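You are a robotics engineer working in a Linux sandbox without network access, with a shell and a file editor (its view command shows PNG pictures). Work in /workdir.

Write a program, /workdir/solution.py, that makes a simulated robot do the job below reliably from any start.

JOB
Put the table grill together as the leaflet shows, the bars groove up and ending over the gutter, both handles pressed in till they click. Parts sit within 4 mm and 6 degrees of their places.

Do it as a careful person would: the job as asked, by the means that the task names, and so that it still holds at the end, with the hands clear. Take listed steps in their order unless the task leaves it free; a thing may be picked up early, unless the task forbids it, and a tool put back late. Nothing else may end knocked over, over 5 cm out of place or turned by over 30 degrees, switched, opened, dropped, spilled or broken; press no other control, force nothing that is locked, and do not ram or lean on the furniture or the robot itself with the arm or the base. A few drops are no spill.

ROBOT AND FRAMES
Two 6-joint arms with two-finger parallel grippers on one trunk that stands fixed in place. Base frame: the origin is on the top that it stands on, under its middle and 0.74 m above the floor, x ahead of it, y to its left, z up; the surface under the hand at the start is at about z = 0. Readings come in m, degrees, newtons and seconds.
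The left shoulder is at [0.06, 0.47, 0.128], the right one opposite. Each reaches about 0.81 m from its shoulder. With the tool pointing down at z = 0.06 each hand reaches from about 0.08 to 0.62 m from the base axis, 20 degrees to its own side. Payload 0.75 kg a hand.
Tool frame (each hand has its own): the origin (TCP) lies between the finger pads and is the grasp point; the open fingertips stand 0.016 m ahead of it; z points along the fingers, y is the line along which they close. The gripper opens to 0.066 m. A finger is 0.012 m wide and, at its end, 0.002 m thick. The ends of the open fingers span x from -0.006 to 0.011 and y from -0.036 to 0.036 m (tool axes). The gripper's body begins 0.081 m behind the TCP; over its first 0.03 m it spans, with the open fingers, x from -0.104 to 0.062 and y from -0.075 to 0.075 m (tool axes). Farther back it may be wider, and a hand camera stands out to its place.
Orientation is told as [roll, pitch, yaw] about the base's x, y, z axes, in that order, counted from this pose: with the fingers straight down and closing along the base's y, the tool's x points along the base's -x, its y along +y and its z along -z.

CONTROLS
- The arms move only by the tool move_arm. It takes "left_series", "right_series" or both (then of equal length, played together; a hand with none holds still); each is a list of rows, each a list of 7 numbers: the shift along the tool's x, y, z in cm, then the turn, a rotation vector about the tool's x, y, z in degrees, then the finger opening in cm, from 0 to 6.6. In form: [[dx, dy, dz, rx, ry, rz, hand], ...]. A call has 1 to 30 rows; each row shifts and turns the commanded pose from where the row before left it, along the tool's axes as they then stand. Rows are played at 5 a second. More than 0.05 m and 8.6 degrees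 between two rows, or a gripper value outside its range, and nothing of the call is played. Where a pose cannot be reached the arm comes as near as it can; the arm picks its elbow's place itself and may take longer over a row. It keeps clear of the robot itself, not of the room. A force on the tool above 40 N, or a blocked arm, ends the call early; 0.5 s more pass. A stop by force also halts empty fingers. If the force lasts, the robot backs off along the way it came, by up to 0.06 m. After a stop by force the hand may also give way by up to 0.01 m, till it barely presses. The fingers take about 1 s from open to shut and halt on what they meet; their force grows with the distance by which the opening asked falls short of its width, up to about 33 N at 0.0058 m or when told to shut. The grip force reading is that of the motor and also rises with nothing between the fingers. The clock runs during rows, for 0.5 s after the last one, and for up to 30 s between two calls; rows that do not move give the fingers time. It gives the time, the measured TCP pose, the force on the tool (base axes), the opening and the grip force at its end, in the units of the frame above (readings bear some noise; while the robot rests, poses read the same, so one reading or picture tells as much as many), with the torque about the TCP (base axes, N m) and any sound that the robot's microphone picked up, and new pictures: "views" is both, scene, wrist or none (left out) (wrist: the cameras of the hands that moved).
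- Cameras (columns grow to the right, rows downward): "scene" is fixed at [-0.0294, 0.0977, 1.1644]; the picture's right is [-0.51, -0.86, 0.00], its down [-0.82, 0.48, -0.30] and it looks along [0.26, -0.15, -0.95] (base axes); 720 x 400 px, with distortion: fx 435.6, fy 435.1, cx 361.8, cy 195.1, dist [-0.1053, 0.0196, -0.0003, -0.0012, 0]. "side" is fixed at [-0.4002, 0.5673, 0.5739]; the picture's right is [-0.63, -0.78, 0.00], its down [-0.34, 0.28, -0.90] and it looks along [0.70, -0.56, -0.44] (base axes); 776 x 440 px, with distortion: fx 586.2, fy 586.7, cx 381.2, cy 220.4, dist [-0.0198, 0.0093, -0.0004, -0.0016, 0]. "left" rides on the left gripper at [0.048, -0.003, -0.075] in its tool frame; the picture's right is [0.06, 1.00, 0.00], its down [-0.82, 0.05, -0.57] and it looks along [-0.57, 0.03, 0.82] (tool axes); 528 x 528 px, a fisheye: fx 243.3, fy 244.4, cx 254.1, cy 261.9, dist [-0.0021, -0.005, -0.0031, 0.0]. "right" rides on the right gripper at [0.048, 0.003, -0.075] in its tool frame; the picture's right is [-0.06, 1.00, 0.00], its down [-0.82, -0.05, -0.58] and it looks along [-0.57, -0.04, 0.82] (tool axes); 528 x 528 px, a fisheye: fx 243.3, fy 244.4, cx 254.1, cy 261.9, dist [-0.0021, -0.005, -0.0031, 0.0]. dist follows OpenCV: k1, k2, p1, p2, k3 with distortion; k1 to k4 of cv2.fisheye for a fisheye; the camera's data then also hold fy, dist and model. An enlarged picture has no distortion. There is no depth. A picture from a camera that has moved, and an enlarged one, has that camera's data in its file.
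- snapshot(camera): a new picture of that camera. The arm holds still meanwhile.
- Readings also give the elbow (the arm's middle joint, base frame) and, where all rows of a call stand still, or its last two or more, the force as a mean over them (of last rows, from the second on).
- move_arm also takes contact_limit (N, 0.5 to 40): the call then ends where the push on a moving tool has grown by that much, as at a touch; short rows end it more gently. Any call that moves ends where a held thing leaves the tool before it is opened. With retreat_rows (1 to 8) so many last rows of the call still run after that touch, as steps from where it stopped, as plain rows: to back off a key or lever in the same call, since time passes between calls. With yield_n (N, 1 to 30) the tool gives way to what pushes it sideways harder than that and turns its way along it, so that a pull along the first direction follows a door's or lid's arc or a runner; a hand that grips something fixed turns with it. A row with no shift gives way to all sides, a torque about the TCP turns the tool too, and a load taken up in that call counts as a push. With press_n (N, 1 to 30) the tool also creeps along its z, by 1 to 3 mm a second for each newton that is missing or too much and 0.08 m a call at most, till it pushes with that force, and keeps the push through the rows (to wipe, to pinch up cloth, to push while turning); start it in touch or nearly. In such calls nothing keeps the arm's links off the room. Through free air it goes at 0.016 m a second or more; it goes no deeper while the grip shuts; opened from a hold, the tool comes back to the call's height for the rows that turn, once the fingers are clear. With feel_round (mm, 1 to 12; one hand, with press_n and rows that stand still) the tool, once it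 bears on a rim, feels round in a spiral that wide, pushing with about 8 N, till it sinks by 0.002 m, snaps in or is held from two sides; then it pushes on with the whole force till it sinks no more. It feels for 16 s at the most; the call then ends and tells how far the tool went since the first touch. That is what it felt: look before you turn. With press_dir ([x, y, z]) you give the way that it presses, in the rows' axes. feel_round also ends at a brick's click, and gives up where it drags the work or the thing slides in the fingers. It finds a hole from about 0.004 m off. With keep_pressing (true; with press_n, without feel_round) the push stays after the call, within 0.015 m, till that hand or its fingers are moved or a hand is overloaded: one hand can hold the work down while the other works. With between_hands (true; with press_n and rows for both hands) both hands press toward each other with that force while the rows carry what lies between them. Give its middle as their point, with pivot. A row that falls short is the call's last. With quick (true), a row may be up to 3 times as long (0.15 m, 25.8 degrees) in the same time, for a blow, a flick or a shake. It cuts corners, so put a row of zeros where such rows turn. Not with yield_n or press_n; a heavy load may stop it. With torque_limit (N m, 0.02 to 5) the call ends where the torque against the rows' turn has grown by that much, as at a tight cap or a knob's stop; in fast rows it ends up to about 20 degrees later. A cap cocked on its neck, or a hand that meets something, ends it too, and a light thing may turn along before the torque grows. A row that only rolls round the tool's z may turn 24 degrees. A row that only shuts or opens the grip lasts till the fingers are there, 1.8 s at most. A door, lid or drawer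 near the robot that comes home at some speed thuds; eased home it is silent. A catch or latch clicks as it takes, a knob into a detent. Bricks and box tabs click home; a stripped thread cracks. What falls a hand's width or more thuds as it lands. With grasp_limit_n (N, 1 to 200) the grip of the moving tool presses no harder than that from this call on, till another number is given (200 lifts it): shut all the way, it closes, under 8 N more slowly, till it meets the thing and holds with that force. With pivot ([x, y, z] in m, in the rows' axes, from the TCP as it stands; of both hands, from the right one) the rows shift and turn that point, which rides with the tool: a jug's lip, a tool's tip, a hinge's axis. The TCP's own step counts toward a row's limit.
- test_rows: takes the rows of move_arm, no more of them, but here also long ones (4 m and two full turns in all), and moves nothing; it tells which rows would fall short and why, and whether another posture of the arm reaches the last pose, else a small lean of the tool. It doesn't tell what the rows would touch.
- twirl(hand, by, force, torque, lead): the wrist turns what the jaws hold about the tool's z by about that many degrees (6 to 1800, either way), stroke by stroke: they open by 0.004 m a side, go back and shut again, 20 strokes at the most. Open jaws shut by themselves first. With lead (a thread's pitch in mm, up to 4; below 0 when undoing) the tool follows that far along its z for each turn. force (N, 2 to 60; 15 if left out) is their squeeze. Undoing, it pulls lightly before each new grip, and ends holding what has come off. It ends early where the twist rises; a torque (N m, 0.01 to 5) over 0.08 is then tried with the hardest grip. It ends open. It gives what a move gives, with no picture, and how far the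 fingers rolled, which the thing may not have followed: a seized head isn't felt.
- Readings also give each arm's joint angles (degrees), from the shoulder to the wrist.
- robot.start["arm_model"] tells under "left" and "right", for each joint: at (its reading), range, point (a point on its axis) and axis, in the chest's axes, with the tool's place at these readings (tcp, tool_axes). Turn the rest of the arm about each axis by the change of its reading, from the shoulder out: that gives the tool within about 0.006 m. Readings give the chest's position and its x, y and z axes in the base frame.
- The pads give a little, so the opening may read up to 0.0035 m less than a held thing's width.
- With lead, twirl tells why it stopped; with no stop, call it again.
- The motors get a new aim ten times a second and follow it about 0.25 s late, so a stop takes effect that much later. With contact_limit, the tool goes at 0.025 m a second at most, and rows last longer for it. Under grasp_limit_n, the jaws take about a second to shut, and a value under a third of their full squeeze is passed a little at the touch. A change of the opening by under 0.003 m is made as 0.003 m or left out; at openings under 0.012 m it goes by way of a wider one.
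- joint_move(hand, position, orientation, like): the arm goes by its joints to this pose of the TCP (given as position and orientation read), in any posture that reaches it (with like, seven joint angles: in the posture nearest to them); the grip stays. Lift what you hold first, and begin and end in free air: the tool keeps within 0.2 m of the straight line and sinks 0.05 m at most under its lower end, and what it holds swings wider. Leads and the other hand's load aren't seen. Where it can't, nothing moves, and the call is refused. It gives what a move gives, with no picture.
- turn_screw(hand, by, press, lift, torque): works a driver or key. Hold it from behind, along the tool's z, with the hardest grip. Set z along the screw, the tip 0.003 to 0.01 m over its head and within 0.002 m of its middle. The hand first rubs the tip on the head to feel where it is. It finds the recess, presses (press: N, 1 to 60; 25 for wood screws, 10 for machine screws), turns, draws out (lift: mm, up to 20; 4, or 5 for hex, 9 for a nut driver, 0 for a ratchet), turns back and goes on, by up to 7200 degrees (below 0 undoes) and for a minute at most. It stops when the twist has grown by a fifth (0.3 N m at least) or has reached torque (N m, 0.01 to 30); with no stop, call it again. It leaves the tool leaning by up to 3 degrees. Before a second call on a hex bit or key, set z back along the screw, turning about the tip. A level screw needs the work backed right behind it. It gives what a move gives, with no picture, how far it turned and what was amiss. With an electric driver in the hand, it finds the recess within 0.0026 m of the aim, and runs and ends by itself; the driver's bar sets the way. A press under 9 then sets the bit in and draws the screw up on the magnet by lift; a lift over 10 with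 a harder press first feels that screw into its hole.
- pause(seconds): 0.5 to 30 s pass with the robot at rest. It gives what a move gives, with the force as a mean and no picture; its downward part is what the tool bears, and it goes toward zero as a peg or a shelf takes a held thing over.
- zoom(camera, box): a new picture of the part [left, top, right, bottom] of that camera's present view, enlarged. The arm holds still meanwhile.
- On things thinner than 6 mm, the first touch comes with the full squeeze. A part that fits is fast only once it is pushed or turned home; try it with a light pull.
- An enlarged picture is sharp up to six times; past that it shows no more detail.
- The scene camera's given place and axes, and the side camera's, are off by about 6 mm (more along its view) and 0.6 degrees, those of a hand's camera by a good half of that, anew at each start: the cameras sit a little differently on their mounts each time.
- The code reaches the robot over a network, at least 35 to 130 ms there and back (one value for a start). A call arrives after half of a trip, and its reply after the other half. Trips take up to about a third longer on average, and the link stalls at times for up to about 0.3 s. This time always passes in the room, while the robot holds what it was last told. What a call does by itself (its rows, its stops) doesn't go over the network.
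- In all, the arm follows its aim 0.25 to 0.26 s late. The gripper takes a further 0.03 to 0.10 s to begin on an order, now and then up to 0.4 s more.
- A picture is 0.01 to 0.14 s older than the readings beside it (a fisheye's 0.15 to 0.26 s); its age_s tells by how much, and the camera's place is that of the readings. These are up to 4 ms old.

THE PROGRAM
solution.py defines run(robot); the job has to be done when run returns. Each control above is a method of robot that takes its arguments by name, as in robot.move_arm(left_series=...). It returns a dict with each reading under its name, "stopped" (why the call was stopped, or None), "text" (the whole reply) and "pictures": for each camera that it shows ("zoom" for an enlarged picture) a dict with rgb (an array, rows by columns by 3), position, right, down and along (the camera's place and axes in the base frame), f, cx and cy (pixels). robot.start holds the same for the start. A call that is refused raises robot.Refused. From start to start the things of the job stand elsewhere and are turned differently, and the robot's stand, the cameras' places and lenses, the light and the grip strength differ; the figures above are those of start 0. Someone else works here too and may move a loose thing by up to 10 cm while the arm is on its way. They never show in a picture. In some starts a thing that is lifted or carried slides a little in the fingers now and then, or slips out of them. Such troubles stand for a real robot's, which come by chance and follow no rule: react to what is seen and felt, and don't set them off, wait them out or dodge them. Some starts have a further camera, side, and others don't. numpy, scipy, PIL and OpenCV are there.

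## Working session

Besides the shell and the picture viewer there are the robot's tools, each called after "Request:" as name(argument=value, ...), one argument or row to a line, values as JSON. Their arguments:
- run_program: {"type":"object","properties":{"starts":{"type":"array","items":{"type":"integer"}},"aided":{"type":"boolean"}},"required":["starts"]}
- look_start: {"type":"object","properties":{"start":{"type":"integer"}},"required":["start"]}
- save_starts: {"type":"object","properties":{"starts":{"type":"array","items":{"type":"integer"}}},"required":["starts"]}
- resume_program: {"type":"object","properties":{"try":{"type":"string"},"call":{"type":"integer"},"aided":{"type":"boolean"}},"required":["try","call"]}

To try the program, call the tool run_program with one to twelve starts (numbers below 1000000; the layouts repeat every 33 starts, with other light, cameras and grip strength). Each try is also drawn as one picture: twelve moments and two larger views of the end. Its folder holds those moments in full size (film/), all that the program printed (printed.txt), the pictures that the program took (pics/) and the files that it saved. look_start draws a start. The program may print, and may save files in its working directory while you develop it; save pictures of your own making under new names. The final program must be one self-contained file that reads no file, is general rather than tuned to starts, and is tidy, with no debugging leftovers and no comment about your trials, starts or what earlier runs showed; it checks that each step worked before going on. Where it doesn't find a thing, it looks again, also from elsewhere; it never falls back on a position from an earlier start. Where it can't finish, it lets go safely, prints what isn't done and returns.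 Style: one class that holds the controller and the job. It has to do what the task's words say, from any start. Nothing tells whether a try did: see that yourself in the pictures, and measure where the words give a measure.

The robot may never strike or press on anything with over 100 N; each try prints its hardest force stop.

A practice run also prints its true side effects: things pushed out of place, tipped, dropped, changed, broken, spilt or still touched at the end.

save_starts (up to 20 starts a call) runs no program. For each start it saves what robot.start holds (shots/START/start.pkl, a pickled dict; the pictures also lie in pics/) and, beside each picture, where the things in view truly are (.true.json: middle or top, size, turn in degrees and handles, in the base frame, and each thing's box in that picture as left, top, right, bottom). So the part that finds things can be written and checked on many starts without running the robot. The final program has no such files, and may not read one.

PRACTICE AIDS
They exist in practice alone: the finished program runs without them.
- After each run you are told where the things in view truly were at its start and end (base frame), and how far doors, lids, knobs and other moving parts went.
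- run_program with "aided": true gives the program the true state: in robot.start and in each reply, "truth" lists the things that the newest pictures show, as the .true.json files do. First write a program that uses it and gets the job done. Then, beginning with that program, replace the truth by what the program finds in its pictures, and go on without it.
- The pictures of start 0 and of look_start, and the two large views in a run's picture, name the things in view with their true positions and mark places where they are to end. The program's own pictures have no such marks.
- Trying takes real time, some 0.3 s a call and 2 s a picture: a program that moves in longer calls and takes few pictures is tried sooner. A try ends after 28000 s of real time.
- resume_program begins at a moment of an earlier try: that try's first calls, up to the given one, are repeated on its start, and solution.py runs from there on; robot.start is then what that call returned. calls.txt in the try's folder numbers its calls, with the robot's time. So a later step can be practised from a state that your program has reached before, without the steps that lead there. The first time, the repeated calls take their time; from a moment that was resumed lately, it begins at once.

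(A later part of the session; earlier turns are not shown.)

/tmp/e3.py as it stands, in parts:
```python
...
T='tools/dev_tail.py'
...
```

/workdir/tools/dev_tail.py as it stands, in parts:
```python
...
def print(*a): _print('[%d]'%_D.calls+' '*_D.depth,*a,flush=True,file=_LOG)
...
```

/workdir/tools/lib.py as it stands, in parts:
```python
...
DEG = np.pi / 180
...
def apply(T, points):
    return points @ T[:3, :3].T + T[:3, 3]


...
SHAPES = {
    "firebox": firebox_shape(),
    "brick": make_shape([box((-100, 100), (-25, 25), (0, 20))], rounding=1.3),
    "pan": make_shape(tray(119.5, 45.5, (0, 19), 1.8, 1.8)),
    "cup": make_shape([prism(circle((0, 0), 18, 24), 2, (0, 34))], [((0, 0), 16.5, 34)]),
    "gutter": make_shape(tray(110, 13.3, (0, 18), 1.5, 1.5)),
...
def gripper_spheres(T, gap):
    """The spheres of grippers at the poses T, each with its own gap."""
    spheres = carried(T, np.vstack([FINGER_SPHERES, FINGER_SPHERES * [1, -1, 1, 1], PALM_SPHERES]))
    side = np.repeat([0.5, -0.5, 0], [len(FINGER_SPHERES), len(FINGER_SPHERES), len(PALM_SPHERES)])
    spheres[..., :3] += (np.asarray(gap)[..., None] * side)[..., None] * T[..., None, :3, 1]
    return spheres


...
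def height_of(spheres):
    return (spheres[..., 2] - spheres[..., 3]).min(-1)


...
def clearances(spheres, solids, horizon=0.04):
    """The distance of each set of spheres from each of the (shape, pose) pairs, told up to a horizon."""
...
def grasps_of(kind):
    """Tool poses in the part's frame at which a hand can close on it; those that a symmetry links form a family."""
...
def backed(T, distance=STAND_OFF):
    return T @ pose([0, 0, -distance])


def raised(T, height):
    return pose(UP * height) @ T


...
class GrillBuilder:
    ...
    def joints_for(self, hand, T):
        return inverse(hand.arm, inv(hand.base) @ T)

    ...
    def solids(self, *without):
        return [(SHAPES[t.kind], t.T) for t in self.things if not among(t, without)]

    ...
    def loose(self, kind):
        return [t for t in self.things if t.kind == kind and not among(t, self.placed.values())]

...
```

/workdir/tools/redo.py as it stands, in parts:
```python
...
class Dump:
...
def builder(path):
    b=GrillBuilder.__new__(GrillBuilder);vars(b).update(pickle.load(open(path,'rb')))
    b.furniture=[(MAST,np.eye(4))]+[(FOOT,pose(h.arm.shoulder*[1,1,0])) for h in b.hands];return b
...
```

```bash
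cd /workdir; sed -n 471,910p src/f_job.py
```

```text
                self.phantoms.append(Record(kind=thing.kind, T=thing.T))
                raise Lost(f"the {thing.kind} is not where it was seen")
        thing.T, thing.eye = fit.T, None
        corners = apply(thing.T, SHAPES[thing.kind].mid[::5])
        for near in self.things:
            loose = near.kind != "leaflet" and not among(near, [thing, self.firebox, *self.placed.values()])
            if loose and clearance(np.insert(corners, 3, 0, 1), [(SHAPES[near.kind], near.T)]) < 0.035:
                wide = [Record(view=s.wide, camera=s.camera, doubt=None, blockers=s.hands + self.solids(near)) for s in sights]
                fit = fit_pose(wide, SHAPES[near.kind], near.T, spread(4, (4, 1.5, 2), near.T[:3, :3]), 24)
                if fit.support > 0.5 and fit.count > 25:
                    near.T = fit.T

    def weigh_up(self, hand):
        """Measures how the part lies in the hand, with its own camera and the other hand's; gives the sights."""
        def fitted(hold, shift, turn, tries):
            roll = turn / 3 + (10 if thing.kind in ("handle", "pan") else 1)
            covariance = spread((shift, shift / 2, shift), (roll, turn, turn / 2), self.tool(hand)[:3, :3])
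            return fit_pose(sights, SHAPES[thing.kind], self.tool(hand) @ hold, covariance, tries)

        thing, tips, sights = hand.load, pose([0, 0, 8 * MM]), []
        for attempt in range(3):
            own = self.sight(hand, hand.lens, hand.q, thing)
            sights.append(self.go_and_look(self.other(hand), thing, [own, *sights], (0.18, 0.28), lowest=0))
            if not attempt:
                sights.insert(0, self.look(hand, thing))
            fit, rivals = fitted(hand.hold, 2.5, 3, 48), [fitted(hand.hold, 9, 14, 200)]
            if max(fit.support, rivals[0].support) < 0.55:
                rivals += [fitted(tips @ spin(y=y) @ inv(tips) @ hand.hold, 9, 8, 48) for y in range(-90, 91, 15)]
            fit = max([fit] + [rival for rival in rivals if rival.support > fit.support + 0.03], key=conviction)
            if min(fit.support, fit.each[-1]) > 0.5:
                thing.T, hand.hold = fit.T, inv(self.tool(hand)) @ fit.T
                return sights
        raise Lost(f"the {thing.kind} is not to be seen in the hand")

    # ------------------------------------------------------------ planning

    def rate(self, hand, tools, widths, solids, height=0.05):
        """The cost of holding something at each of the tool poses; infinite out of reach or without room."""
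        slack = np.min([self.joints_for(hand, T)[1] for T in (tools, backed(tools), raised(tools, height))], axis=0)
        cost = np.full(len(tools), np.inf)
        usable = np.flatnonzero((slack > 2 * DEG) & (tools[:, 2, 2] < -0.4))
        if len(usable):
            spheres = gripper_spheres(tools[usable], widths[usable] + 0.006)
            room = np.minimum(clearance(spheres, solids + self.furniture, 0.008), height_of(spheres) + 0.003)
            arm = clearance(forearm_spheres(hand.arm, self.joints_for(hand, tools[usable])[0]), solids + self.furniture)
            cost[usable] = (np.where((room > 0.5 * MM) & (arm > 0.02), (np.maximum(0.008 - room, 0) / 0.004) ** 2, np.inf)
                            + np.maximum(1 - slack[usable] / (15 * DEG), 0))
        return cost

    def picking_costs(self, hand, thing):
        grasps = grasps_of(thing.kind)
        return grasps.cost + self.rate(hand, thing.T @ grasps.T, grasps.width, self.solids(thing))

    def seating_costs(self, step, thing):
        """For each hand's name, the cost of building the part in with each grasp, whichever way round."""
        grasps, costs = grasps_of(step.kind), {}
        for hand in self.hands:
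            least = np.full(len(grasps.T), np.inf)
            np.minimum.at(least, grasps.family, self.rate(hand, self.firebox.T @ step.loose @ grasps.T, grasps.width,
                                                          self.solids(thing), step.hover))
            costs[hand.name] = step.care * grasps.cost + least[grasps.family]
        return costs

    def meeting(self, giver, kind, held, taken):
        """A pose in the air at which the giver, with grasp `held`, and the other hand, with `taken`, both reach the part."""
        count, taker = 4000, self.other(giver)
        parts = np.tile(np.eye(4), (count, 1, 1))
        parts[:, :3, :3] = Rotation.from_quat(self.rng.normal(size=(count, 4))).as_matrix()
        parts[:, :3, 3] = self.rng.uniform([0.18, -0.2, 0.12], [0.5, 0.2, 0.34], (count, 3))
        tools = parts[:, None] @ np.array([held, backed(held), taken, backed(taken)])
        (q, a), (p, b) = self.joints_for(giver, tools[:, :2]), self.joints_for(taker, tools[:, 2:])
        q, p, slack = q[:, 0], p[:, 0], np.minimum(a, b).min(1)
        cost = (2 * np.maximum(tools[:, ::2, 2, 2], 0).sum(1) - 3 * np.minimum(slack, 0.3) + 5 * parts[:, 2, 3]
                + 0.2 * (np.abs(q[:, 3:]).sum(1) + np.abs(p[:, 3:]).sum(1))
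                + 0.7 * (norm((parts - self.firebox.T)[:, :2, 3], axis=1) < 0.17) - 2 * (kind == "pan") * parts[:, 2, 2])
        solids = self.solids(giver.load) + self.furniture
        for k in [k for k in np.argsort(cost) if slack[k] > 5 * DEG][:30]:
            spheres, part = gripper_spheres(tools[k], WIDE_OPEN), shape_spheres(SHAPES[kind], parts[k])
            arms = forearm_spheres(giver.arm, q[k]), forearm_spheres(taker.arm, p[k])
            every = np.vstack([*spheres, part, *arms])
            if (height_of(every) > 0.06 and clearance(every, solids) > 0.035
                    and clearance(np.vstack([*spheres[2:], arms[1], part]), link_solids(giver.arm, q[k])) > 0.02
                    and clearance(np.vstack([*spheres[:2], arms[0], part]), link_solids(taker.arm, p[k])) > 0.02):
                return parts[k]
        return None

    def relay(self, hand, kind, held, width, seating):
        """The cheapest hand-over from the grasp `held` that leads to the seat, at once or by handing back."""
        grasps, onward = grasps_of(kind), seating[self.other(hand).name]
        for _ in range(2):
            options = np.argsort(onward)[:min(np.isfinite(onward).sum(), 600)]
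            if len(options):
                costs = HAND_OVER + onward[options] + crowding(kind, held, width, options)
                for k in [k for k in np.argsort(costs) if np.isfinite(costs[k])][:5]:
                    place = self.meeting(hand, kind, held, grasps.T[options[k]])
                    if place is not None:
                        return Record(cost=costs[k], grasp=options[k], place=place)
            if "back" not in seating:
                seating["back"] = {}
            if hand.name not in seating["back"]:
                own, options = seating[hand.name], np.argsort(grasps.cost)[:900]
                back = np.full(len(own), np.inf)
                for k in [k for k in np.argsort(own) if np.isfinite(own[k])][:40:5]:
                    back[options] = np.minimum(back[options], own[k] + crowding(kind, grasps.T[k], grasps.width[k], options))
                seating["back"][hand.name] = HAND_OVER + grasps.cost + back
            onward = seating["back"][hand.name]
        return None

    def plan_pick(self, thing, step, hands):
        """The hand and grasp with which a thing gets to its seat most easily."""
        grasps, seating, plans = grasps_of(step.kind), self.seating_costs(step, thing), []
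        picking = [(hand, self.picking_costs(hand, thing)) for hand in hands]
        for hand, costs in picking:
            direct = costs + seating[hand.name] - grasps.cost
            plans += [(direct.min(), hand, direct.argmin()), (costs.min() + PUT_DOWN, hand, costs.argmin())]
        for hand, costs in picking:
            order = np.argsort(costs)
            for k in order[np.unique(np.geomspace(1, max(np.isfinite(costs).sum(), 1), 14).astype(int)) - 1]:
                if costs[k] + HAND_OVER < min(plan[0] for plan in plans):
                    relay = self.relay(hand, step.kind, grasps.T[k], grasps.width[k], seating)
                    plans += [(costs[k] + relay.cost, hand, k)] if relay else []
        cost, hand, grasp = min(plans, key=lambda plan: plan[0])
        return Record(cost=cost, hand=hand, grasp=grasp)

    def choose(self, step):
        """The loose part that is easiest to build in, and a hand to measure it with."""
        loose = self.loose(step.kind)
        if not loose:
            raise Lost(f"no {step.kind} is to be seen")
        seating, grasps, options = self.seating_costs(step, loose[0]), grasps_of(step.kind), []
        for thing, hand in itertools.product(loose, self.hands):
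            costs = self.picking_costs(hand, thing)
            cost = min((costs + seating[hand.name] - grasps.cost).min(),
                       costs.min() + HAND_OVER + min(seating[self.other(hand).name].min(), 2 * HAND_OVER),
                       100 + norm(thing.T[:3, 3] - hand.arm.shoulder))
            options.append((cost - thing.merit, thing, hand))
        return min(options, key=lambda option: option[0])[1:]

    def opening_for(self, T, width, solids):
        """The opening that leaves the fingers most room, between the part and what stands round it."""
        margins = np.array([3, 4, 5, 6, 8]) * MM
        room = clearance(gripper_spheres(np.tile(T, (len(margins), 1, 1)), width + 2 * margins), solids, 0.008)
        return width + 2 * margins[np.argmax(np.minimum(margins, room) + 0.1 * margins)]

    # ------------------------------------------------------------ handling

    def close_on(self, hand, thing, width):
        """Shuts the fingers and takes the thing as the hand's load, centred between them."""
        hand.opening = 0.0
        self.play(hand, [], still=3)
        if not width - 0.0045 < hand.gap < width + 0.003:
            self.open_to(hand, width + 0.012)
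            raise Trouble(f"the fingers did not close on the {thing.kind} as they should")
        hand.load, hand.width, hand.hold = thing, width, inv(self.tool(hand)) @ thing.T

    def let_go(self, hand, opening):
        hand.load = None
        hand.opening = float(np.clip(opening, 0.012, WIDE_OPEN))
        self.play(hand, [], still=3)
        self.glide(hand, backed(self.tool(hand)), 0.01, still=2)

    def reach_for(self, hand, thing, grasp, solids):
        """Brings the open fingers round a thing, after a last look from close by."""
        grasps, shape = grasps_of(thing.kind), SHAPES[thing.kind]
        self.open_to(hand, self.opening_for(thing.T @ grasps.T[grasp], grasps.width[grasp], solids + [(shape, thing.T)]))
        self.travel(hand, backed(thing.T @ grasps.T[grasp]), still=2)
        sight = self.look(hand, thing, closely=False)
        fit = fit_pose([sight], shape, thing.T, spread(1.5, 1))
        if fit.count > 15 and fit.support < 0.4:
            raise Lost(f"the {thing.kind} has gone")
        thing.T = fit.T
        T = thing.T @ grasps.T[grasp]
        self.glide(hand, backed(T, 0.024))
        self.settle(hand, backed(T, 0.024), 1.3 * MM)
        self.glide(hand, T, 0.005)
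        self.settle(hand, T, 1.3 * MM, 2)

    def pick(self, step):
        """Takes up a part for this step, and gives the hand that holds it."""
        thing, hand = self.choose(step)
        self.inspect(hand, thing)
        thing.merit -= 5
        plan = self.plan_pick(thing, step, self.hands)
        if plan.hand is not hand and np.isfinite(plan.cost):
            hand = plan.hand
            self.inspect(hand, thing)
            plan = self.plan_pick(thing, step, [hand])
        if not np.isfinite(plan.cost):
            raise Trouble(f"no hand gets at the {thing.kind}")
        self.reach_for(hand, thing, plan.grasp, self.solids(thing))
        self.close_on(hand, thing, grasps_of(thing.kind).width[plan.grasp])
        self.glide(hand, raised(self.tool(hand), 0.05), 0.008)
        return hand

    def hand_over(self, giver, relay):
        taker, thing = self.other(giver), giver.load
        self.retire(taker)
        self.travel(giver, relay.place @ inv(giver.hold), still=2)
        self.weigh_up(giver)
        self.reach_for(taker, thing, relay.grasp, self.arm_solids(giver))
        self.close_on(taker, thing, grasps_of(thing.kind).width[relay.grasp])
        self.let_go(giver, giver.width + 0.012)
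        self.retire(giver)
        return taker

    def sink(self, hand, T):
        """Goes down toward T till the hand is borne up, and gives the height at which that was."""
        free, height = hand.force[2], (self.tool(hand) - T)[2, 3]
        for _ in range(12):
            before = height
            self.glide(hand, raised(T, max(height - 0.007, -0.002)), 0.003)
            height = (self.tool(hand) - T)[2, 3]
            if height < 0.0005 or (hand.force[2] - free > 6 and before - height < 0.005):
                break
        return height

    def lower(self, hand, goal, mouth, lead):
        """Lowers the load into its guides, `lead` to the side; where it lands on their rim, it lifts and tries anew.

        Tells whether it went down.
        """
        T, height = shifted(goal @ inv(hand.hold), lead), mouth
        for attempt in range(5):
            aim = shifted(T, [*self.rng.normal(0, attempt * 0.15 * MM, 2), 0])
            self.glide(hand, raised(aim, height + 0.009), unload=attempt > 0)
            for above in (0.006, 0.004, 0.0025):
                now = (self.tool(hand) - T)[2, 3]
                self.settle(hand, raised(aim, min(height + above, max(now - 0.001, height + 0.001))), 0.5 * MM, 1)
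            height = self.sink(hand, aim)
            if height < (0.006 if hand.load.kind == "handle" else 0.0022):
                break
        else:
            self.glide(hand, raised(T, mouth + 0.02), 0.008, still=2, unload=True)
            return False
        if lead.any():
            self.glide(hand, shifted(T, -1.8 * lead - 0.001 * UP), 0.002, unload=True)
        self.play(hand, [hand.q], unload=True)
        return True

    def seen_at_seat(self, step, thing):
        """The fit of a part about its seat, from where the hands are."""
        self.loosen_firebox(1, 0.5)
        sights = [self.look(hand, thing) for hand in self.hands]
        return fit_pose(sights, SHAPES[thing.kind], self.firebox.T @ step.seat, spread(3, 3))

    def stands_in_holes(self, step, handle):
        fit = self.seen_at_seat(step, handle)
        distance, angle = mismatch("handle", fit.T, self.firebox.T @ step.seat)
        return fit.support > 0.5 and distance < 7 * MM and angle < 6 * DEG

    def install(self, hand, step):
        thing, planned = hand.load, hand.hold
        self.retire(self.other(hand))
        within = inv(self.firebox.T) @ self.goal_for(hand, step)[0]
        self.travel(hand, raised(self.firebox.T @ within, step.hover) @ inv(hand.hold), still=2)
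        self.clicked = False
        for _ in range(4):
            self.loosen_firebox(1, 0.5)
            sights = self.weigh_up(hand)
            if not any(sight.anchored for sight in sights):
                if not any(self.go_and_look(self.other(hand), self.firebox).anchored for _ in range(2)):
                    raise Lost("the firebox is not where it was")
                self.weigh_up(hand)
            if norm(twist_between(planned, hand.hold) * np.repeat([1, 0.08], 3)) > 0.02:
                raise Trouble(f"the {thing.kind} has shifted in the fingers")
            goal = self.firebox.T @ within
            self.glide(hand, raised(goal, step.hover) @ inv(hand.hold))
            if self.lower(hand, goal, step.mouth, self.firebox.T[:3, :3] @ step.lead):
                if step.kind != "handle" or self.clicked or self.stands_in_holes(step, thing):
                    break
                self.glide(hand, raised(self.tool(hand), step.hover), 0.008, still=2)
        else:
            raise Trouble(f"the {thing.kind} does not go down")
        self.let_go(hand, self.opening_for(self.tool(hand), hand.width, self.solids()))
        thing.T, thing.merit = self.firebox.T @ step.seat, 30
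        self.verify(step, thing)
        thing.home = step.kind != "handle" or self.clicked

    def press_home(self, handle):
        """Presses a handle down with the shut fingertips laid across its middle, harder and harder till it clicks."""
        leans = np.array(list(itertools.product(range(-20, 21, 10), range(-40, 41, 10), (90, -90))))
        tools = np.array([handle.T @ spin(x=a) @ pose(9.2 * MM * UP) @ spin(y=b) @ spin(x=180) @ spin(z=c)
                          @ pose(-16 * MM * UP) for a, b, c in leans])
        costs = [self.rate(hand, tools, np.zeros(len(tools)), self.solids(handle)) + norm(leans / [12, 25, 90], axis=1) ** 2
                 + 0.3 * np.abs(self.joints_for(hand, tools)[0] - hand.q).max(1) for hand in self.hands]
        which, k = np.unravel_index(np.argmin(costs), (2, len(tools)))
        if not np.isfinite(costs[which][k]):
            raise Trouble("no hand gets at the handle")
        hand, T = self.hands[which], tools[k]
        self.retire(self.other(hand))
        hand.opening, self.clicked = 0.0, False
        self.travel(hand, raised(T, 0.04))
        self.glide(hand, raised(T, 0.008))
        self.settle(hand, raised(T, 0.006))
        self.sink(hand, T)
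        for force in (10, 16, 22, 27, 30, 30):
            if not self.clicked and (T - self.tool(hand))[2, 3] < 0.008:
                self.play(hand, [], still=8, press_n=force, press_dir=(-self.tool(hand)[2, :3]).tolist())
        for _ in range(5):
            if not self.clicked and (T - self.tool(hand))[2, 3] < 0.008 and hand.force[2] > 15:
                self.play(hand, [self.joints_for(hand, raised(self.tool(hand), -0.002))[0]], still=2, contact_limit=40)
        self.play(hand, [], still=5, press_n=1, press_dir=(-self.tool(hand)[2, :3]).tolist())
        handle.home = self.clicked
        self.glide(hand, raised(T, 0.05))
        if not handle.home:
            raise Trouble("the handle does not click")

    def verify(self, step, thing):
        fit = self.seen_at_seat(step, thing)
        if fit.support < 0.4:
            raise Lost(f"the {thing.kind} is not at its seat")
        thing.T = fit.T
        distance, angle = mismatch(thing.kind, thing.T, self.firebox.T @ step.seat)
        if distance > 3.2 * MM or angle > 4.5 * DEG:
            raise Trouble(f"the {thing.kind} does not sit right")
        thing.within = inv(self.firebox.T) @ thing.T
        self.placed[step.name] = thing

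    def goal_for(self, hand, step):
        """The way round in which the hand best builds in its load as it now holds it, and the cost of that."""
        goals = self.firebox.T @ step.loose @ symmetries(step.kind)
        costs = self.rate(hand, goals @ inv(hand.hold), np.full(len(goals), hand.width), self.solids(hand.load), step.hover)
        return goals[costs.argmin()], costs.min()

    def free_spots(self, hand, rests):
        """Poses of the load, in any of these rests, at which the hand can leave it on the table; the nearest first."""
        count, solids = 6000, self.solids(hand.load)
        spots = np.tile(np.eye(4), (count, 1, 1))
        spots[:, :3, :3] = about(2, self.rng.uniform(0, 2 * np.pi, count))
        spots[:, :2, 3] = self.rng.uniform([0.08, -0.55], [0.55, 0.55], (count, 2))
        spots = spots @ np.array(rests)[self.rng.integers(len(rests), size=count)]
        spots = spots[np.argsort(np.abs(spots[:, 1, 3]) + 0.3 * spots[:, 0, 3])]
        spots = spots[self.joints_for(hand, spots @ inv(hand.hold))[1] > 5 * DEG][:1500]
        spots = spots[clearance(shape_spheres(SHAPES[hand.load.kind], spots), solids + self.furniture) > 0.025]
        return spots[self.rate(hand, spots @ inv(hand.hold), np.full(len(spots), hand.width), solids) < 2]

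    def put_down(self, hand, step=None):
        """Lays the load on a free spot of the table: for a step, on one from which that is easier."""
        thing = hand.load
        upright = pose(axes=DOWN_AXES) @ hand.hold
        upright = shifted(upright, -UP * apply(upright, SHAPES[thing.kind].corners)[:, 2].min())
        spots = self.free_spots(hand, [rest_pose(thing.kind, *rest[:2]) for rest in RESTS[thing.kind][:2]])
        spots = spots if len(spots) else self.free_spots(hand, [upright])
        if not len(spots):
            raise Trouble(f"no place to put the {thing.kind} down")
        spot, least = spots[0], np.inf
        for thing.T in spots[:120:6] if step else ():
            cost = self.plan_pick(thing, step, self.hands).cost
            spot, least = (thing.T, cost) if cost < least else (spot, least)
            if least < HAND_OVER:
                break
        T = spot @ inv(hand.hold)
        self.retire(self.other(hand))
        self.travel(hand, raised(T, 0.06))
        self.glide(hand, raised(T, 0.012 if step else 0.06))
        height = self.sink(hand, T)
        self.play(hand, [hand.q], unload=True)
        self.let_go(hand, self.opening_for(self.tool(hand), hand.width, self.solids()))
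        thing.T, thing.merit, self.fallen = spot, 30, [thing]
        if step and height > 0.005:
            raise Lost(f"the {thing.kind} does not lie on the table")

    def build_in(self, step):
        hand = next((hand for hand in self.hands if hand.load), None) or self.pick(step)
        for _ in range(5):
            if np.isfinite(self.goal_for(hand, step)[1]):
                return self.install(hand, step)
            relay = self.relay(hand, step.kind, inv(hand.hold), hand.width, self.seating_costs(step, hand.load))
            if relay and (step.kind != "cup" or relay.cost < 2 * HAND_OVER):
                hand = self.hand_over(hand, relay)
            else:
                self.put_down(hand, step)
                hand = self.pick(step)
        raise Trouble(f"the {step.kind} does not get to its seat")

    # ------------------------------------------------------------ the job

    def back_off(self):
        """Takes the hands out of whatever they are near."""
        for hand in sorted(self.hands, key=lambda hand: bool(hand.load)):
            if not hand.load and hand.opening == 0:
                self.open_to(hand, hand.width + 0.01)
            if self.rooms(hand, hand.q).min() < 0.02:
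                T = self.tool(hand)
                q, slack = self.joints_for(hand, np.array([raised(T, 0.05), backed(T), raised(backed(T, 0.03), 0.03)]))
                room = self.rooms(hand, np.linspace(hand.q, q, 5)[1:]).min(-1).sum(0)
                self.follow(hand, [q[np.argmax(room + np.minimum(slack, 0))]], 0.008)

    def empty_hands(self):
        for hand in self.hands:
            if hand.load:
                self.put_down(hand)

    def open_steps(self):
        return [step for step in STEPS if step.name not in self.placed or not self.placed[step.name].home]

    def build(self):
        """Takes the steps in their order, each again after a trouble, and checks the grill at the end."""
        troubles, lost, checked = collections.Counter(), True, False
        while self.open_steps() or not checked:
            steps = self.open_steps() or STEPS[-1:]
            step = next((s for s in steps if s.kind == steps[0].kind and troubles[s.name] < PATIENCE), None)
            if not step:
                return
            try:
                self.back_off()
                if lost:
                    self.empty_hands()
                    self.take_stock(step.kind)
                    lost = False
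                elif step.name not in self.placed:
                    self.build_in(step)
                elif not self.placed[step.name].home:
                    self.press_home(self.placed[step.name])
                elif not (checked := self.check_grill() and not self.open_steps()):
                    raise Lost("the grill has been disturbed")
            except (Trouble, self.robot.Refused, np.linalg.LinAlgError) as trouble:
                print(f"{step.name}: {trouble}")
                troubles[step.name] += 1
                lost = lost or isinstance(trouble, Lost) or troubles[step.name] % 3 == 0

    def finish(self):
        """Lets go of everything, takes the hands away and tells what is left undone."""
        for action in (self.back_off, self.empty_hands, self.back_off, *(functools.partial(self.retire, h) for h in self.hands)):
            with contextlib.suppress(Trouble, self.robot.Refused):
                action()
        undone = ", ".join(step.name for step in self.open_steps())
        print(f"Not done: {undone}." if undone else "The grill is put together.")


def run(robot):
    builder = GrillBuilder(robot)
    try:
        builder.build()
    finally:
        builder.finish()
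```

```bash
cd /workdir; cat tools/redo.py tools/dev_tail.py; ls runs/030_start2 | head -50; python3 tools/sumrun.py 030_start2 | cut -c1-220 | head -60
```

```text
"""Offline access to a run's dump: load(run) -> list of fit records with .sights rebuilt."""
import sys,pickle;sys.path.insert(0,'/workdir/tools')
from lib import *
import lib
np.set_printoptions(precision=1,suppress=True,linewidth=200)
NAMES=dict(SHAPES,FINGER=FINGER,PALM=PALM,LINK=LINK)
class Dump:
    def __init__(s,run):
        import glob
        s.fits,s.pics,s.start=pickle.load(open(glob.glob(f'/workdir/runs/{run}*/dump.pkl')[0],'rb'));s.cache={}
    def view(s,n):
        if n not in s.cache:
            p=dict(s.pics[n]);p['rgb']=cv2.imdecode(p['rgb'],1)[...,::-1];s.cache[n]=make_view(p)
        return s.cache[n]
    def sights(s,d):
        return [Record(view=s.view(n),camera=c,doubt=u,blockers=[(NAMES[a],b) for a,b in bl]) for n,c,u,bl in d['sights']]
def draw(sight,shape,T,im=None,col=(0,255,0)):
    v=sight.view
    if im is None: im=np.ascontiguousarray((255*np.clip((v.image-16)/255.,0,1)**.65).astype(np.uint8))
    mid,half=seen_pieces(sight,shape,T);M=inv(sight.camera)
    for p,q in zip(project(v,apply(M,mid-.4*half)),project(v,apply(M,mid+.4*half))):
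        cv2.line(im,tuple(np.round(p*16).astype(int)),tuple(np.round(q*16).astype(int)),col,1,cv2.LINE_AA,4)
    return im
def builder(path):
    b=GrillBuilder.__new__(GrillBuilder);vars(b).update(pickle.load(open(path,'rb')))
    b.furniture=[(MAST,np.eye(4))]+[(FOOT,pose(h.arm.shoulder*[1,1,0])) for h in b.hands];return b
def moves(run):
    M=pickle.load(open(f'/workdir/runs/{run}/moves.pkl','rb'))
    calls=[int(l.split()[0]) for l in open(f'/workdir/runs/{run}/calls.txt') if 'move_arm' in l]
    return dict(zip(calls[-len(M):],M))
def chart_image(c,things,crop=None,scale=1,col=(0,255,0),im=None):
    low=c.low;high=low+np.array(c.shown.shape)*CELL/2-1e-6
    if im is None:
        im,_=top_view(c.views,low,high);im=np.ascontiguousarray((255*np.clip((np.exp(im)-16)/255,0,1)**.7).astype(np.uint8))
        im=cv2.resize(im,None,fx=scale,fy=scale,interpolation=cv2.INTER_CUBIC)
    for t in things:
        sh=SHAPES[t.kind];i=visible_edges(c.views[0],c.views[0].T,sh,t.T)
        a,b=[(chart_pixels(c,apply(t.T,sh.mid[i]+k*sh.half[i]))+.5)*scale-.5 for k in(-.4,.4)]
        for p,q in zip(a,b): cv2.line(im,tuple(np.rint(p*16).astype(int)),tuple(np.rint(q*16).astype(int)),col,1,cv2.LINE_AA,4)
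    if crop is not None:
        (x,y),r=crop;i,j=((np.array([x,y])-low)/(CELL/2)*scale).astype(int);r=int(r/(CELL/2)*scale)
        im=np.pad(im,((r,r),(r,r),(0,0)))[i:i+2*r,j:j+2*r]
    return im


# ================= dev hooks (never in the final file)
import pickle, time, traceback, sys, os, base64, zlib
np.set_printoptions(precision=1, suppress=True, linewidth=220)
_D = Record(calls=0, t0=time.time(), b=None, n=0, truth=[], sim=0, depth=0, log=[], moves=[])
_KIND={'grill firebox':'firebox','fire brick':'brick','ember pan':'pan','grease cup':'cup','grease gutter':'gutter','notched rail':'rail','grooved grill bar':'bar','wooden grill handle':'handle'}
_NAME={id(v):k for k,v in SHAPES.items()}
_NAME.update({id(FINGER):'FINGER',id(PALM):'PALM',id(LINK):'LINK'});_D.dump=[];_D.pics=[]
_mv=make_view
def make_view(p):
    v=_mv(p);v.number=len(_D.pics);q=dict(p);q['rgb']=cv2.imencode('.jpg',np.asarray(p['rgb'])[...,::-1],[1,95])[1];_D.pics.append(q);return v
_print=print
_LOG=open('dev.txt','w')
def print(*a): _print('[%d]'%_D.calls+' '*_D.depth,*a,flush=True,file=_LOG)
class _Spy:
    def __init__(s,r): s.r=r;s.start=r.start;s.Refused=r.Refused
    def __getattr__(s,name):
        f=getattr(s.r,name)
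        def g(**kw):
            r=f(**kw);_D.calls+=1;_D.sim=r.get('time',_D.sim);_D.last=r if 'left_ft_force' in r else getattr(_D,'last',0)
            if name=='move_arm': _D.moves.append((kw,{k:v for k,v in r.items() if k not in('pictures','truth')},[(h.load and h.load.kind) for h in _D.b.hands]))
            if r.get('truth'): _D.truth=r['truth']
            odd=[l for l in r['text'].split('\n') if not l.startswith(('time','left','right','chest','stops so far')) and name in('move_arm','pause')]
            if odd: print('  TEXT',odd)
            return r
        return g
def _draw(sight,shape,T):
    v=sight.view;im=np.ascontiguousarray((255*np.clip((v.image-16)/255.,0,1)**.65).astype(np.uint8))
    mid,half=seen_pieces(sight,shape,T);M=inv(sight.camera)
    for p,q in zip(project(v,apply(M,mid-.4*half)),project(v,apply(M,mid+.4*half))):
        cv2.line(im,tuple(np.round(p*16).astype(int)),tuple(np.round(q*16).astype(int)),(0,255,0),1,cv2.LINE_AA,4)
    return cv2.resize(im,(528,528)) if im.shape[:2]!=(528,528) else im
_fit=fit_pose
def fit_pose(sights,shape,T,cov,tries=48):
    r=_fit(sights,shape,T,cov,tries);who={'best_of':'refit','fitted':'weigh'}.get(sys._getframe(1).f_code.co_name,sys._getframe(1).f_code.co_name);k=_NAME.get(id(shape))
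    if who in('judge',): return r
    tw=twist_between(T,r.T);s=''
    fr=sys._getframe(1).f_locals;h=fr.get('hand') if who=='anchor' else None
    _D.dump.append(dict(who=who,call=_D.calls,kind=k,T=T,cov=cov,tries=tries,out=r.T,support=r.support,count=r.count,truth=_D.truth,
        hand=h and (h.name,h.q-h.offsets,h.load and h.load.kind,h.lag),
        sights=[(x.view.number,x.camera,x.doubt,[(_NAME[id(a)],b) for a,b in x.blockers]) for x in sights]))
    if k in _KIND.values() and _D.truth:
        c=[np.array(t['centre'])-middle_of(k,r.T) for t in _D.truth if _KIND.get(t['name'])==k]
        if c: s='truth-fit %s'%(min(c,key=norm)*1000)
    line='fit %s/%s n=%d sup %.2f/%s firm %.2f cnt %d d %s %s %s'%(who,k,len(sights),r.support,'/'.join('%.2f'%e for e in r.each),firmness(r),r.count,tw[:3]*1000,tw[3:]/DEG,s)
    if who=='anchor':
        if VERBOSE>3 or (r.count>60 and min(r.support,firmness(r))<.45 and VERBOSE): print(' ',line)
        return r
    if who in('inspect','sits') and VERBOSE<4 and r.support>.5: return r
    if who=='sits': print(' ',line);return r
    if who=='inspect': return r
    _D.log.append((line,sights,shape,r.T,r.support,r.count))
    return r
def _flush():
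    if not _D.log: return
    n=max(len(l[1]) for l in _D.log);last=[l for l in _D.log if len(l[1])==n]
    line,sights,shape,T,_,_=max(last,key=lambda l:(l[4]-.35)*l[5]**.5)
    if VERBOSE>3:
        for l in last: print(' ',l[0])
    else: print(' ',line,' others',sorted([round(float(l[4]),2) for l in last])[::-1][:6] if len(last)>1 else '')
    cv2.imwrite('o%04d_%s.jpg'%(_D.calls,line.split()[1].replace('/','_')),np.hstack([_draw(s,shape,T) for s in sights[-3:]])[...,::-1]);_D.log=[]
def _wrap(name,show=None):
    f=getattr(GrillBuilder,name,None)
    if not f: return
    def g(self,*a,**kw):
        _flush()
        tag=' '.join(getattr(x,'name',None) or getattr(x,'kind','') for x in a if isinstance(x,Record))
        if show is None: print(name,tag);_D.depth+=1
        try: r=f(self,*a,**kw)
        except Trouble as e:
            _flush()
            if not hasattr(e,'told'): e.told=1;print('TROUBLE',e,_miss2(self,*a) if name=='settle' else '',[x.name for x in traceback.extract_tb(sys.exc_info()[2]) if x.name!='g'])
            raise
        finally:
            if show is None: _D.depth-=1
        _flush()
        if show: s=show(self,r,*a);s and print(name,tag,s)
        return r
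    setattr(GrillBuilder,name,g)
def _state(b):
    d={k:v for k,v in vars(b).items() if k!='robot' and not callable(v)}
    d['furniture']=None
    for h in d['hands']: h.lens.image=None
    return pickle.dumps(d)
def _miss(s,r,h,T,*a):
    t=twist_between(T,s.tool(h));return VERBOSE>3 and '%s %s lag %s F %s'%(t[:3]*1000,t[3:]/DEG,h.lag/DEG,np.array(_D.last[h.name+'_ft_force']))
def _miss2(s,h,T,*a):
    t=twist_between(T,s.tool(h));return '%s %s lag %s F %s q %s'%(t[:3]*1000,t[3:]/DEG,h.lag/DEG,h.force,h.q/DEG)
def _plan(s,p,thing,*a):
    G=grasps_of(thing.kind).T[p.grasp];return '%s cost %.1f at %s z %s'%(p.hand.name,p.cost,G[:3,3]*1000,np.round(G[:3,2],1))
def _saved(s,r,*a):
    open('state_%04d.pkl'%_D.calls,'wb').write(_state(s));return 'saved t=%.0f real %.0f'%(_D.sim,time.time()-_D.t0)
def _within(s,r,step,thing):
    t=min((twist_between(step.seat@S,inv(s.firebox.T)@thing.T) for S in symmetries(step.kind)),key=lambda t:norm(t[3:]));return 'off seat %s %s'%(t[:3]*1000,t[3:]/DEG)
for _n in('pick','hand_over','install','put_down','take_stock','press_home','seek','check_grill','finish'): _wrap(_n)
for _n in('inspect','weigh_up','reach_for','stands_in_holes'): _wrap(_n,lambda *a:'')
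_wrap('settle',_miss);_wrap('plan_pick',_plan);_wrap('verify',_within)
_wrap('sink',lambda s,r,h,T:'%.1f'%(r*1000));_wrap('close_on',lambda s,r,h,*a:'gap %.1f'%(h.gap*1000))
_wrap('calibrate',lambda s,r:'%s t=%d'%([(h.offsets/DEG) for h in s.hands],_D.sim))
_wrap('take_stock',lambda s,r,*a:' '.join('%s:%.2f%s'%(t.kind[:3],t.score,'!'*(t.merit>10)) for t in s.things if hasattr(t,'score') and (t.score<.55 or t.merit>10) and not among(t,s.placed.values()))+' n=%d '%len(s.things)+_saved(s,r))
_wrap('build_in',_saved)
_play=GrillBuilder.play
def _play2(s,h,path,**kw):
    fr=sys._getframe(1)
    while fr and fr.f_code.co_name not in('lower','press_home'): fr=fr.f_back
    q0,l0=h.q.copy(),h.lag.copy()
    try: return _play(s,h,path,**kw)
    finally:
        if fr and 'T' in fr.f_locals:
            T=fr.f_locals['T'];A=s.firebox.T[:3,:3].T;t=twist_between(T,s.tool(h))
            want=twist_between(T,s.tool(h,path[-1])) if len(path) else t*0
            m='%s want %s at %s %s F %s'%(''.join(k[0] for k in kw),A@want[:3]*1000,A@t[:3]*1000,A@t[3:]/DEG,A@_D.last[h.name+'_ft_force'])
            if VERBOSE>3 and len(path): m+=' ask %s got %s lag %s'%((path[-1]-q0)/DEG,(h.q-q0)/DEG,h.lag/DEG)
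            if VERBOSE>2 or kw.get('press_n') or (VERBOSE>1 and sys._getframe(3).f_code.co_name=='sink'): print(' ',m)
GrillBuilder.play=_play2
_mc=make_chart
def make_chart(views,low,high):
    c=_mc(views,low,high);b=_D.b
    _D.charts.append(dict(call=_D.calls,views=[(v.number,v.T) for v in views],low=low,high=high,truth=_D.truth,placed=[(t.kind,t.T) for t in b.placed.values()],
      firebox=b.firebox and b.firebox.T,things=[(t.kind,t.T) for t in b.things]));return c
_D.charts=[]
_st=strays
def strays(chart,kind,known):
    t=time.time();r=_st(chart,kind,known);_D.charts[-1].update(kind=kind,known=[(k.kind,k.T) for k in known])
    print('strays %.0fs'%(time.time()-t),[('%.2f'%f.score,middle_of(kind,f.T)*1000) for f in r[:4]],'truth',[(np.array(t['centre'])*1000,t['tilt']) for t in _D.truth if _KIND.get(t['name'])==kind and not any(k.kind==kind and norm(middle_of(kind,k.T)-t['centre'])<.015 for k in known)]);return r
_follow=GrillBuilder.follow;_D.rng=np.random.default_rng(int(time.time()*1000)%10**6);_D.dropped=set()
def _follow2(s,h,corners,stride,**kw):
    if DROP and h.load and stride>.02 and h.load.kind in DROP[1] and len(s.placed) not in _D.dropped and _D.rng.random()<DROP[0]:
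        _D.dropped.add(len(s.placed));u=_D.rng.random()**1.5*len(corners);C=[h.q,*corners];i=int(u)
        _follow(s,h,[*corners[:i],C[i]+(C[i+1]-C[i])*(u-i+.01)],stride);print('DROP',h.load.kind,h.load.T[:3,3]*1000)
        h.opening=min(h.width+.012,.066);s.play(h,[],still=4);h.opening=0.;s.play(h,[],still=4)
    return _follow(s,h,corners,stride,**kw)
GrillBuilder.follow=_follow2
def run(robot):
    spy=_Spy(robot)
    if RESUME:
        _D.calls=RESUME[0];b=GrillBuilder.__new__(GrillBuilder);vars(b).update(pickle.loads(zlib.decompress(base64.b64decode(RESUME[1]))));b.robot=spy;b.clicked=False
        b.furniture=[(MAST,np.eye(4))]+[(FOOT,pose(h.arm.shoulder*[1,1,0])) for h in b.hands]
    else: b=GrillBuilder(spy)
    _D.b=b
    try: SCRIPT(b)
    except Exception: _flush();print(traceback.format_exc());_print('CRASH',traceback.format_exc()[-200:])
    pickle.dump((_D.dump,_D.pics,{k:v for k,v in robot.start.items() if k!='pictures'}),open('dump.pkl','wb'))
    pickle.dump(_D.charts,open('charts.pkl','wb'))
    pickle.dump(_D.moves,open('moves.pkl','wb'))
    print('END sim %.0f real %.0f'%(_D.sim,time.time()-_D.t0))
calls.txt
charts.pkl
dev.txt
dump.pkl
film
film.png
moves.pkl
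o0053_refit_brick.jpg
o0057_reach_for_brick.jpg
o0068_weigh_brick.jpg
o0081_seen_at_seat_brick.jpg
o0088_refit_brick.jpg
o0115_refit_brick.jpg
o0119_reach_for_brick.jpg
o0151_refit_brick.jpg
o0155_reach_for_brick.jpg
o0165_weigh_brick.jpg
o0168_reach_for_brick.jpg
o0181_weigh_brick.jpg
o0184_reach_for_brick.jpg
o0194_weigh_brick.jpg
o0198_reach_for_brick.jpg
o0211_weigh_brick.jpg
o0225_seen_at_seat_brick.jpg
o0231_refit_pan.jpg
o0235_reach_for_pan.jpg
o0266_refit_pan.jpg
o0270_reach_for_pan.jpg
o0278_weigh_pan.jpg
o0295_seen_at_seat_pan.jpg
o0303_refit_cup.jpg
o0308_reach_for_cup.jpg
o0323_weigh_cup.jpg
o0336_seen_at_seat_cup.jpg
o0342_refit_gutter.jpg
o0347_reach_for_gutter.jpg
o0356_weigh_gutter.jpg
o0361_reach_for_gutter.jpg
o0373_weigh_gutter.jpg
o0385_seen_at_seat_gutter.jpg
o0391_refit_rail.jpg
o0396_reach_for_rail.jpg
o0406_weigh_rail.jpg
o0419_seen_at_seat_rail.jpg
o0425_refit_rail.jpg
o0429_refit_rail.jpg
o0434_refit_rail.jpg
o0459_refit_rail.jpg
o0463_refit_rail.jpg
o0468_refit_rail.jpg
== 030_start2
 calibrate[49] STOCK t=109
 brick 1[81] (rai:0.54 bar:0.40 n=20) R5 s-0  [-1.5 0.3 -0.8] [0.1 0. 0.2] t=158
 brick 2[225] 
     !![88] the brick is not where it was seen  inspect STOCK (han:0.55! bri:0.78! bar:0.39 n=20) R7 < (right hand): the held thing left the tool> 
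     !![122] the brick has slipped out of the fingers  pick glide _2    STOCK (han:0.55 han:0.55! bri:0.77! bar:0.43 n=20) R21 HO HO HO s-0  [ 0.4 -0.7 -0.7] [-0.5 0.1 -0. ] t=486
 ember pan[295] R0 < (right hand): the held thing left the tool> 
     !![238] the pan has slipped out of the fingers  pick glide _2    STOCK (pan:0.82! han:0.54 han:0.54! bar:0.40 n=20) R0 s-0  [0.5 1.5 0.3] [ 0.3 -0. -0.4] t=631
 grease cup[336] L2 s0  [-0.3 0.4 0.7] [ 0.2 -0. -0. ] t=712
 gutter[385] R12 HO s-0  [-0.4 1.1 -0.6] [ 0.8 -0.2 0.1] t=824
 upper rail[419] L0 s0  [ 1.6 -0. 0.3] [ 0.3 0.1 -0.1] t=896
 END sim 1[533] Linf 
     !![425] no hand gets at the rail  pick Linf 
     !![429] no hand gets at the rail  pick Linf 
     !![434] no hand gets at the rail  pick STOCK (han:0.54 han:0.54! bar:0.39 n=20) Linf 
     !![459] no hand gets at the rail  pick Linf 
     !![463] no hand gets at the rail  pick Linf 
     !![468] no hand gets at the rail  pick STOCK (han:0.54 han:0.54! bar:0.39 n=20) Linf 
     !![492] no hand gets at the rail  pick Linf 
     !![496] no hand gets at the rail  pick Linf 
     !![500] no hand gets at the rail  pick STOCK (han:0.54! han:0.54 bar:0.39 n=20) Linf 
     !![524] no hand gets at the rail  pick Linf 
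     !![528] no hand gets at the rail  pick Linf 
     !![532] no hand gets at the rail  pick sim 1147 real 1633
```

```bash
cd /workdir; ls runs/030_start2/state*; grep -n "fit refit/rail" runs/030_start2/dev.txt | cut -c1-200; cat > /tmp/e1.py <<'E'
import sys;sys.path.insert(0,'/workdir/tools')
from redo import *
import glob
D=Dump('030_start2')
f=[d for d in D.fits if d['call']==425 and d['kind']=='rail']
for d in f: print(d['who'],d['support'],d['count'],d['out'][:3,3]*1000,d['out'][:3,:3].round(3).tolist())
b=builder(sorted(glob.glob('/workdir/runs/030_start2/state_04*'))[0])
t=b.loose('rail')[0]
best=max([d for d in f if len(d['sights'])>1],key=lambda d:(d['support']-.35)*d['count']**.5)
t.T=best['out']
print('low',apply(t.T,SHAPES['rail'].corners)[:,2].min()*1000)
for x in b.things: print(x.kind,x.T[:3,3]*1000)
g=grasps_of('rail');h=b.hands[0]
tools=t.T@g.T
slack=np.min([b.joints_for(h,T)[1] for T in (tools,backed(tools),raised(tools,.05))],axis=0)
u=np.flatnonzero((slack>2*DEG)&(tools[:,2,2]<-.4))
sp=gripper_spheres(tools[u],g.width[u]+.006)
sol=[x for x in b.things if x is not t]
R=clearances(sp,b.solids(t),.008);H=height_of(sp)
for k in np.argsort(-np.minimum(R.min(1),H+.003))[:15]:
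    print(g.width[u[k]]*1000,g.T[u[k]][:3,3]*1000,tools[u[k]][:3,2].round(2).tolist(),'room %.1f %s height %.1f'%(R[k].min()*1000,sol[R[k].argmin()].kind,H[k]*1000))
E
OMP_NUM_THREADS=1 python3 /tmp/e1.py
```

```text
runs/030_start2/state_0049.pkl
runs/030_start2/state_0081.pkl
runs/030_start2/state_0108.pkl
runs/030_start2/state_0144.pkl
runs/030_start2/state_0225.pkl
runs/030_start2/state_0261.pkl
runs/030_start2/state_0295.pkl
runs/030_start2/state_0336.pkl
runs/030_start2/state_0385.pkl
runs/030_start2/state_0419.pkl
runs/030_start2/state_0453.pkl
runs/030_start2/state_0486.pkl
runs/030_start2/state_0518.pkl
105:[391]    fit refit/rail n=2 sup 0.82/0.79/0.82 firm 0.70 cnt 193 d [2.4 1.4 5.8] [ 1.1 -0.1  0.2] truth-fit [-2.3  2.5 -0.5]  others [0.82, 0.5, 0.37]
116:[425]    fit refit/rail n=2 sup 0.83/0.88/0.74 firm 0.81 cnt 173 d [1.  2.9 0.1] [2.3 0.9 1.1] truth-fit [-2.   2.5 -0.3]  others [0.83, 0.39, 0.33]
121:[429]    fit refit/rail n=2 sup 0.80/0.77/0.81 firm 0.77 cnt 153 d [ 0.4  0.3 -0.4] [0.1 0.6 0. ] truth-fit [-2.4  2.2 -0.1]  others 
126:[434]    fit refit/rail n=2 sup 0.84/0.78/0.87 firm 0.82 cnt 133 d [-0.3 -0.1  0.2] [ 0.  -0.3 -0. ] truth-fit [-2.1  2.3 -0.2]  others 
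134:[459]    fit refit/rail n=2 sup 0.85/0.90/0.77 firm 0.80 cnt 165 d [ 1.4  3.2 -0.2] [2.3 1.3 1. ] truth-fit [-2.4  2.4 -0.3]  others [0.85, 0.37, 0.31]
139:[463]    fit refit/rail n=2 sup 0.87/0.84/0.87 firm 0.80 cnt 121 d [0.1 0.1 0.4] [ 0.  -1.6 -0. ] truth-fit [-2.5  2.2 -0.2]  others 
144:[468]    fit refit/rail n=2 sup 0.79/0.78/0.77 firm 0.76 cnt 148 d [0.2 0.  0.5] [ 0.  -0.8 -0. ] truth-fit [-2.7  2.2 -0.5]  others 
152:[492]    fit refit/rail n=2 sup 0.80/0.87/0.69 firm 0.75 cnt 150 d [1.9 3.2 1.5] [ 2.6 -3.2  1.1] truth-fit [-3.   2.3 -0.7]  others [0.8, 0.37, 0.26]
157:[496]    fit refit/rail n=2 sup 0.83/0.81/0.81 firm 0.80 cnt 133 d [ 0.1  0.2 -1. ] [0.1 1.6 0.1] truth-fit [-3.   2.1 -0.1]  others 
162:[500]    fit refit/rail n=2 sup 0.74/0.74/0.73 firm 0.71 cnt 144 d [-0.5  0.1 -0.2] [-0.3  1.7 -0. ] truth-fit [-2.5  2.  -0.3]  others 
170:[524]    fit refit/rail n=2 sup 0.86/0.90/0.81 firm 0.84 cnt 136 d [ 1.4  3.5 -0.2] [2.5 0.6 1. ] truth-fit [-2.4  2.   0. ]  others [0.86, 0.4, 0.38]
175:[528]    fit refit/rail n=2 sup 0.79/0.84/0.71 firm 0.76 cnt 158 d [-0.  -0.2  0.6] [-0.  -1.5 -0. ] truth-fit [-2.4  2.2 -0.2]  others 
180:[532]    fit refit/rail n=2 sup 0.81/0.84/0.75 firm 0.78 cnt 163 d [ 0.   0.3 -0.9] [0.1 1.6 0.1] truth-fit [-2.4  1.9  0.3]  others 
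refit 0.8293439987740674 173.91227395358544 [443.  389.6   2.5] [[0.003, -0.013, -1.0], [-1.0, 0.002, -0.003], [0.002, 1.0, -0.013]]
refit 0.334046266306853 205.50028427331645 [413.5 386.2   7.9] [[0.001, 1.0, 0.029], [-1.0, 0.001, 0.002], [0.002, -0.029, 1.0]]
refit 0.3910718905843897 174.61713251554494 [412.8 390.1   1.4] [[0.004, 0.014, 1.0], [-1.0, -0.007, 0.004], [0.007, -1.0, 0.014]]
low -0.13024152652784704
leaflet [622.5  93.8   0. ]
firebox [269.5  52.1  -0. ]
brick [270.1  87.3  31.2]
brick [270.1  17.2  31.3]
pan [269.1  50.6  52.3]
bar [316.8 340.7  -0.3]
bar [317.  303.3  -0.3]
bar [316.5 454.4  -0.2]
bar [316.7 416.4  -0.1]
bar [258.6 581.8  -0.2]
bar [574.2 360.5   0.1]
handle [583.2  21.9   9.6]
handle [529.4 200.6   8.4]
gutter [267.4 150.4  65.1]
cup [171.2 153.1  23.5]
rail [269.4  -3.   83.3]
rail [443.  389.6   2.5]
block [529.9 108.    0.8]
rail rack [487.4 397.4   1.1]
bar rack [317.1 395.4  -0.4]
30.0 [ 0. 14. 15.] [0.01, -0.0, -1.0] room -0.3 rail rack height 0.0
30.0 [ 0. 14. 15.] [0.01, -0.0, -1.0] room -0.3 rail rack height 0.0
30.0 [39.4 14.8 15. ] [0.01, 0.17, -0.99] room -0.5 rail rack height 0.1
30.0 [39.4 14.8 15. ] [0.01, 0.17, -0.99] room -0.5 rail rack height 0.1
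30.0 [ 1.4 14.8 15. ] [0.01, 0.17, -0.99] room -0.6 rail rack height 0.0
30.0 [ 1.4 14.8 15. ] [0.01, 0.17, -0.99] room -0.6 rail rack height 0.0
30.0 [36.6 14.8 15. ] [0.01, -0.18, -0.98] room -0.6 bar height 0.1
30.0 [36.6 14.8 15. ] [0.01, -0.18, -0.98] room -0.6 bar height 0.1
30.0 [-1.4 14.8 15. ] [0.01, -0.18, -0.98] room -0.6 rail rack height 0.0
30.0 [-1.4 14.8 15. ] [0.01, -0.18, -0.98] room -0.6 rail rack height 0.0
30.0 [-38.  14.  15.] [0.01, -0.0, -1.0] room -0.7 bar height -0.0
30.0 [-38.  14.  15.] [0.01, -0.0, -1.0] room -0.7 bar height -0.0
30.0 [-39.4  14.8  15. ] [0.01, -0.18, -0.98] room -0.7 rail rack height -0.0
30.0 [-39.4  14.8  15. ] [0.01, -0.18, -0.98] room -0.7 rail rack height -0.0
30.0 [-36.6  14.8  15. ] [0.01, 0.17, -0.99] room -0.7 bar height -0.0
```

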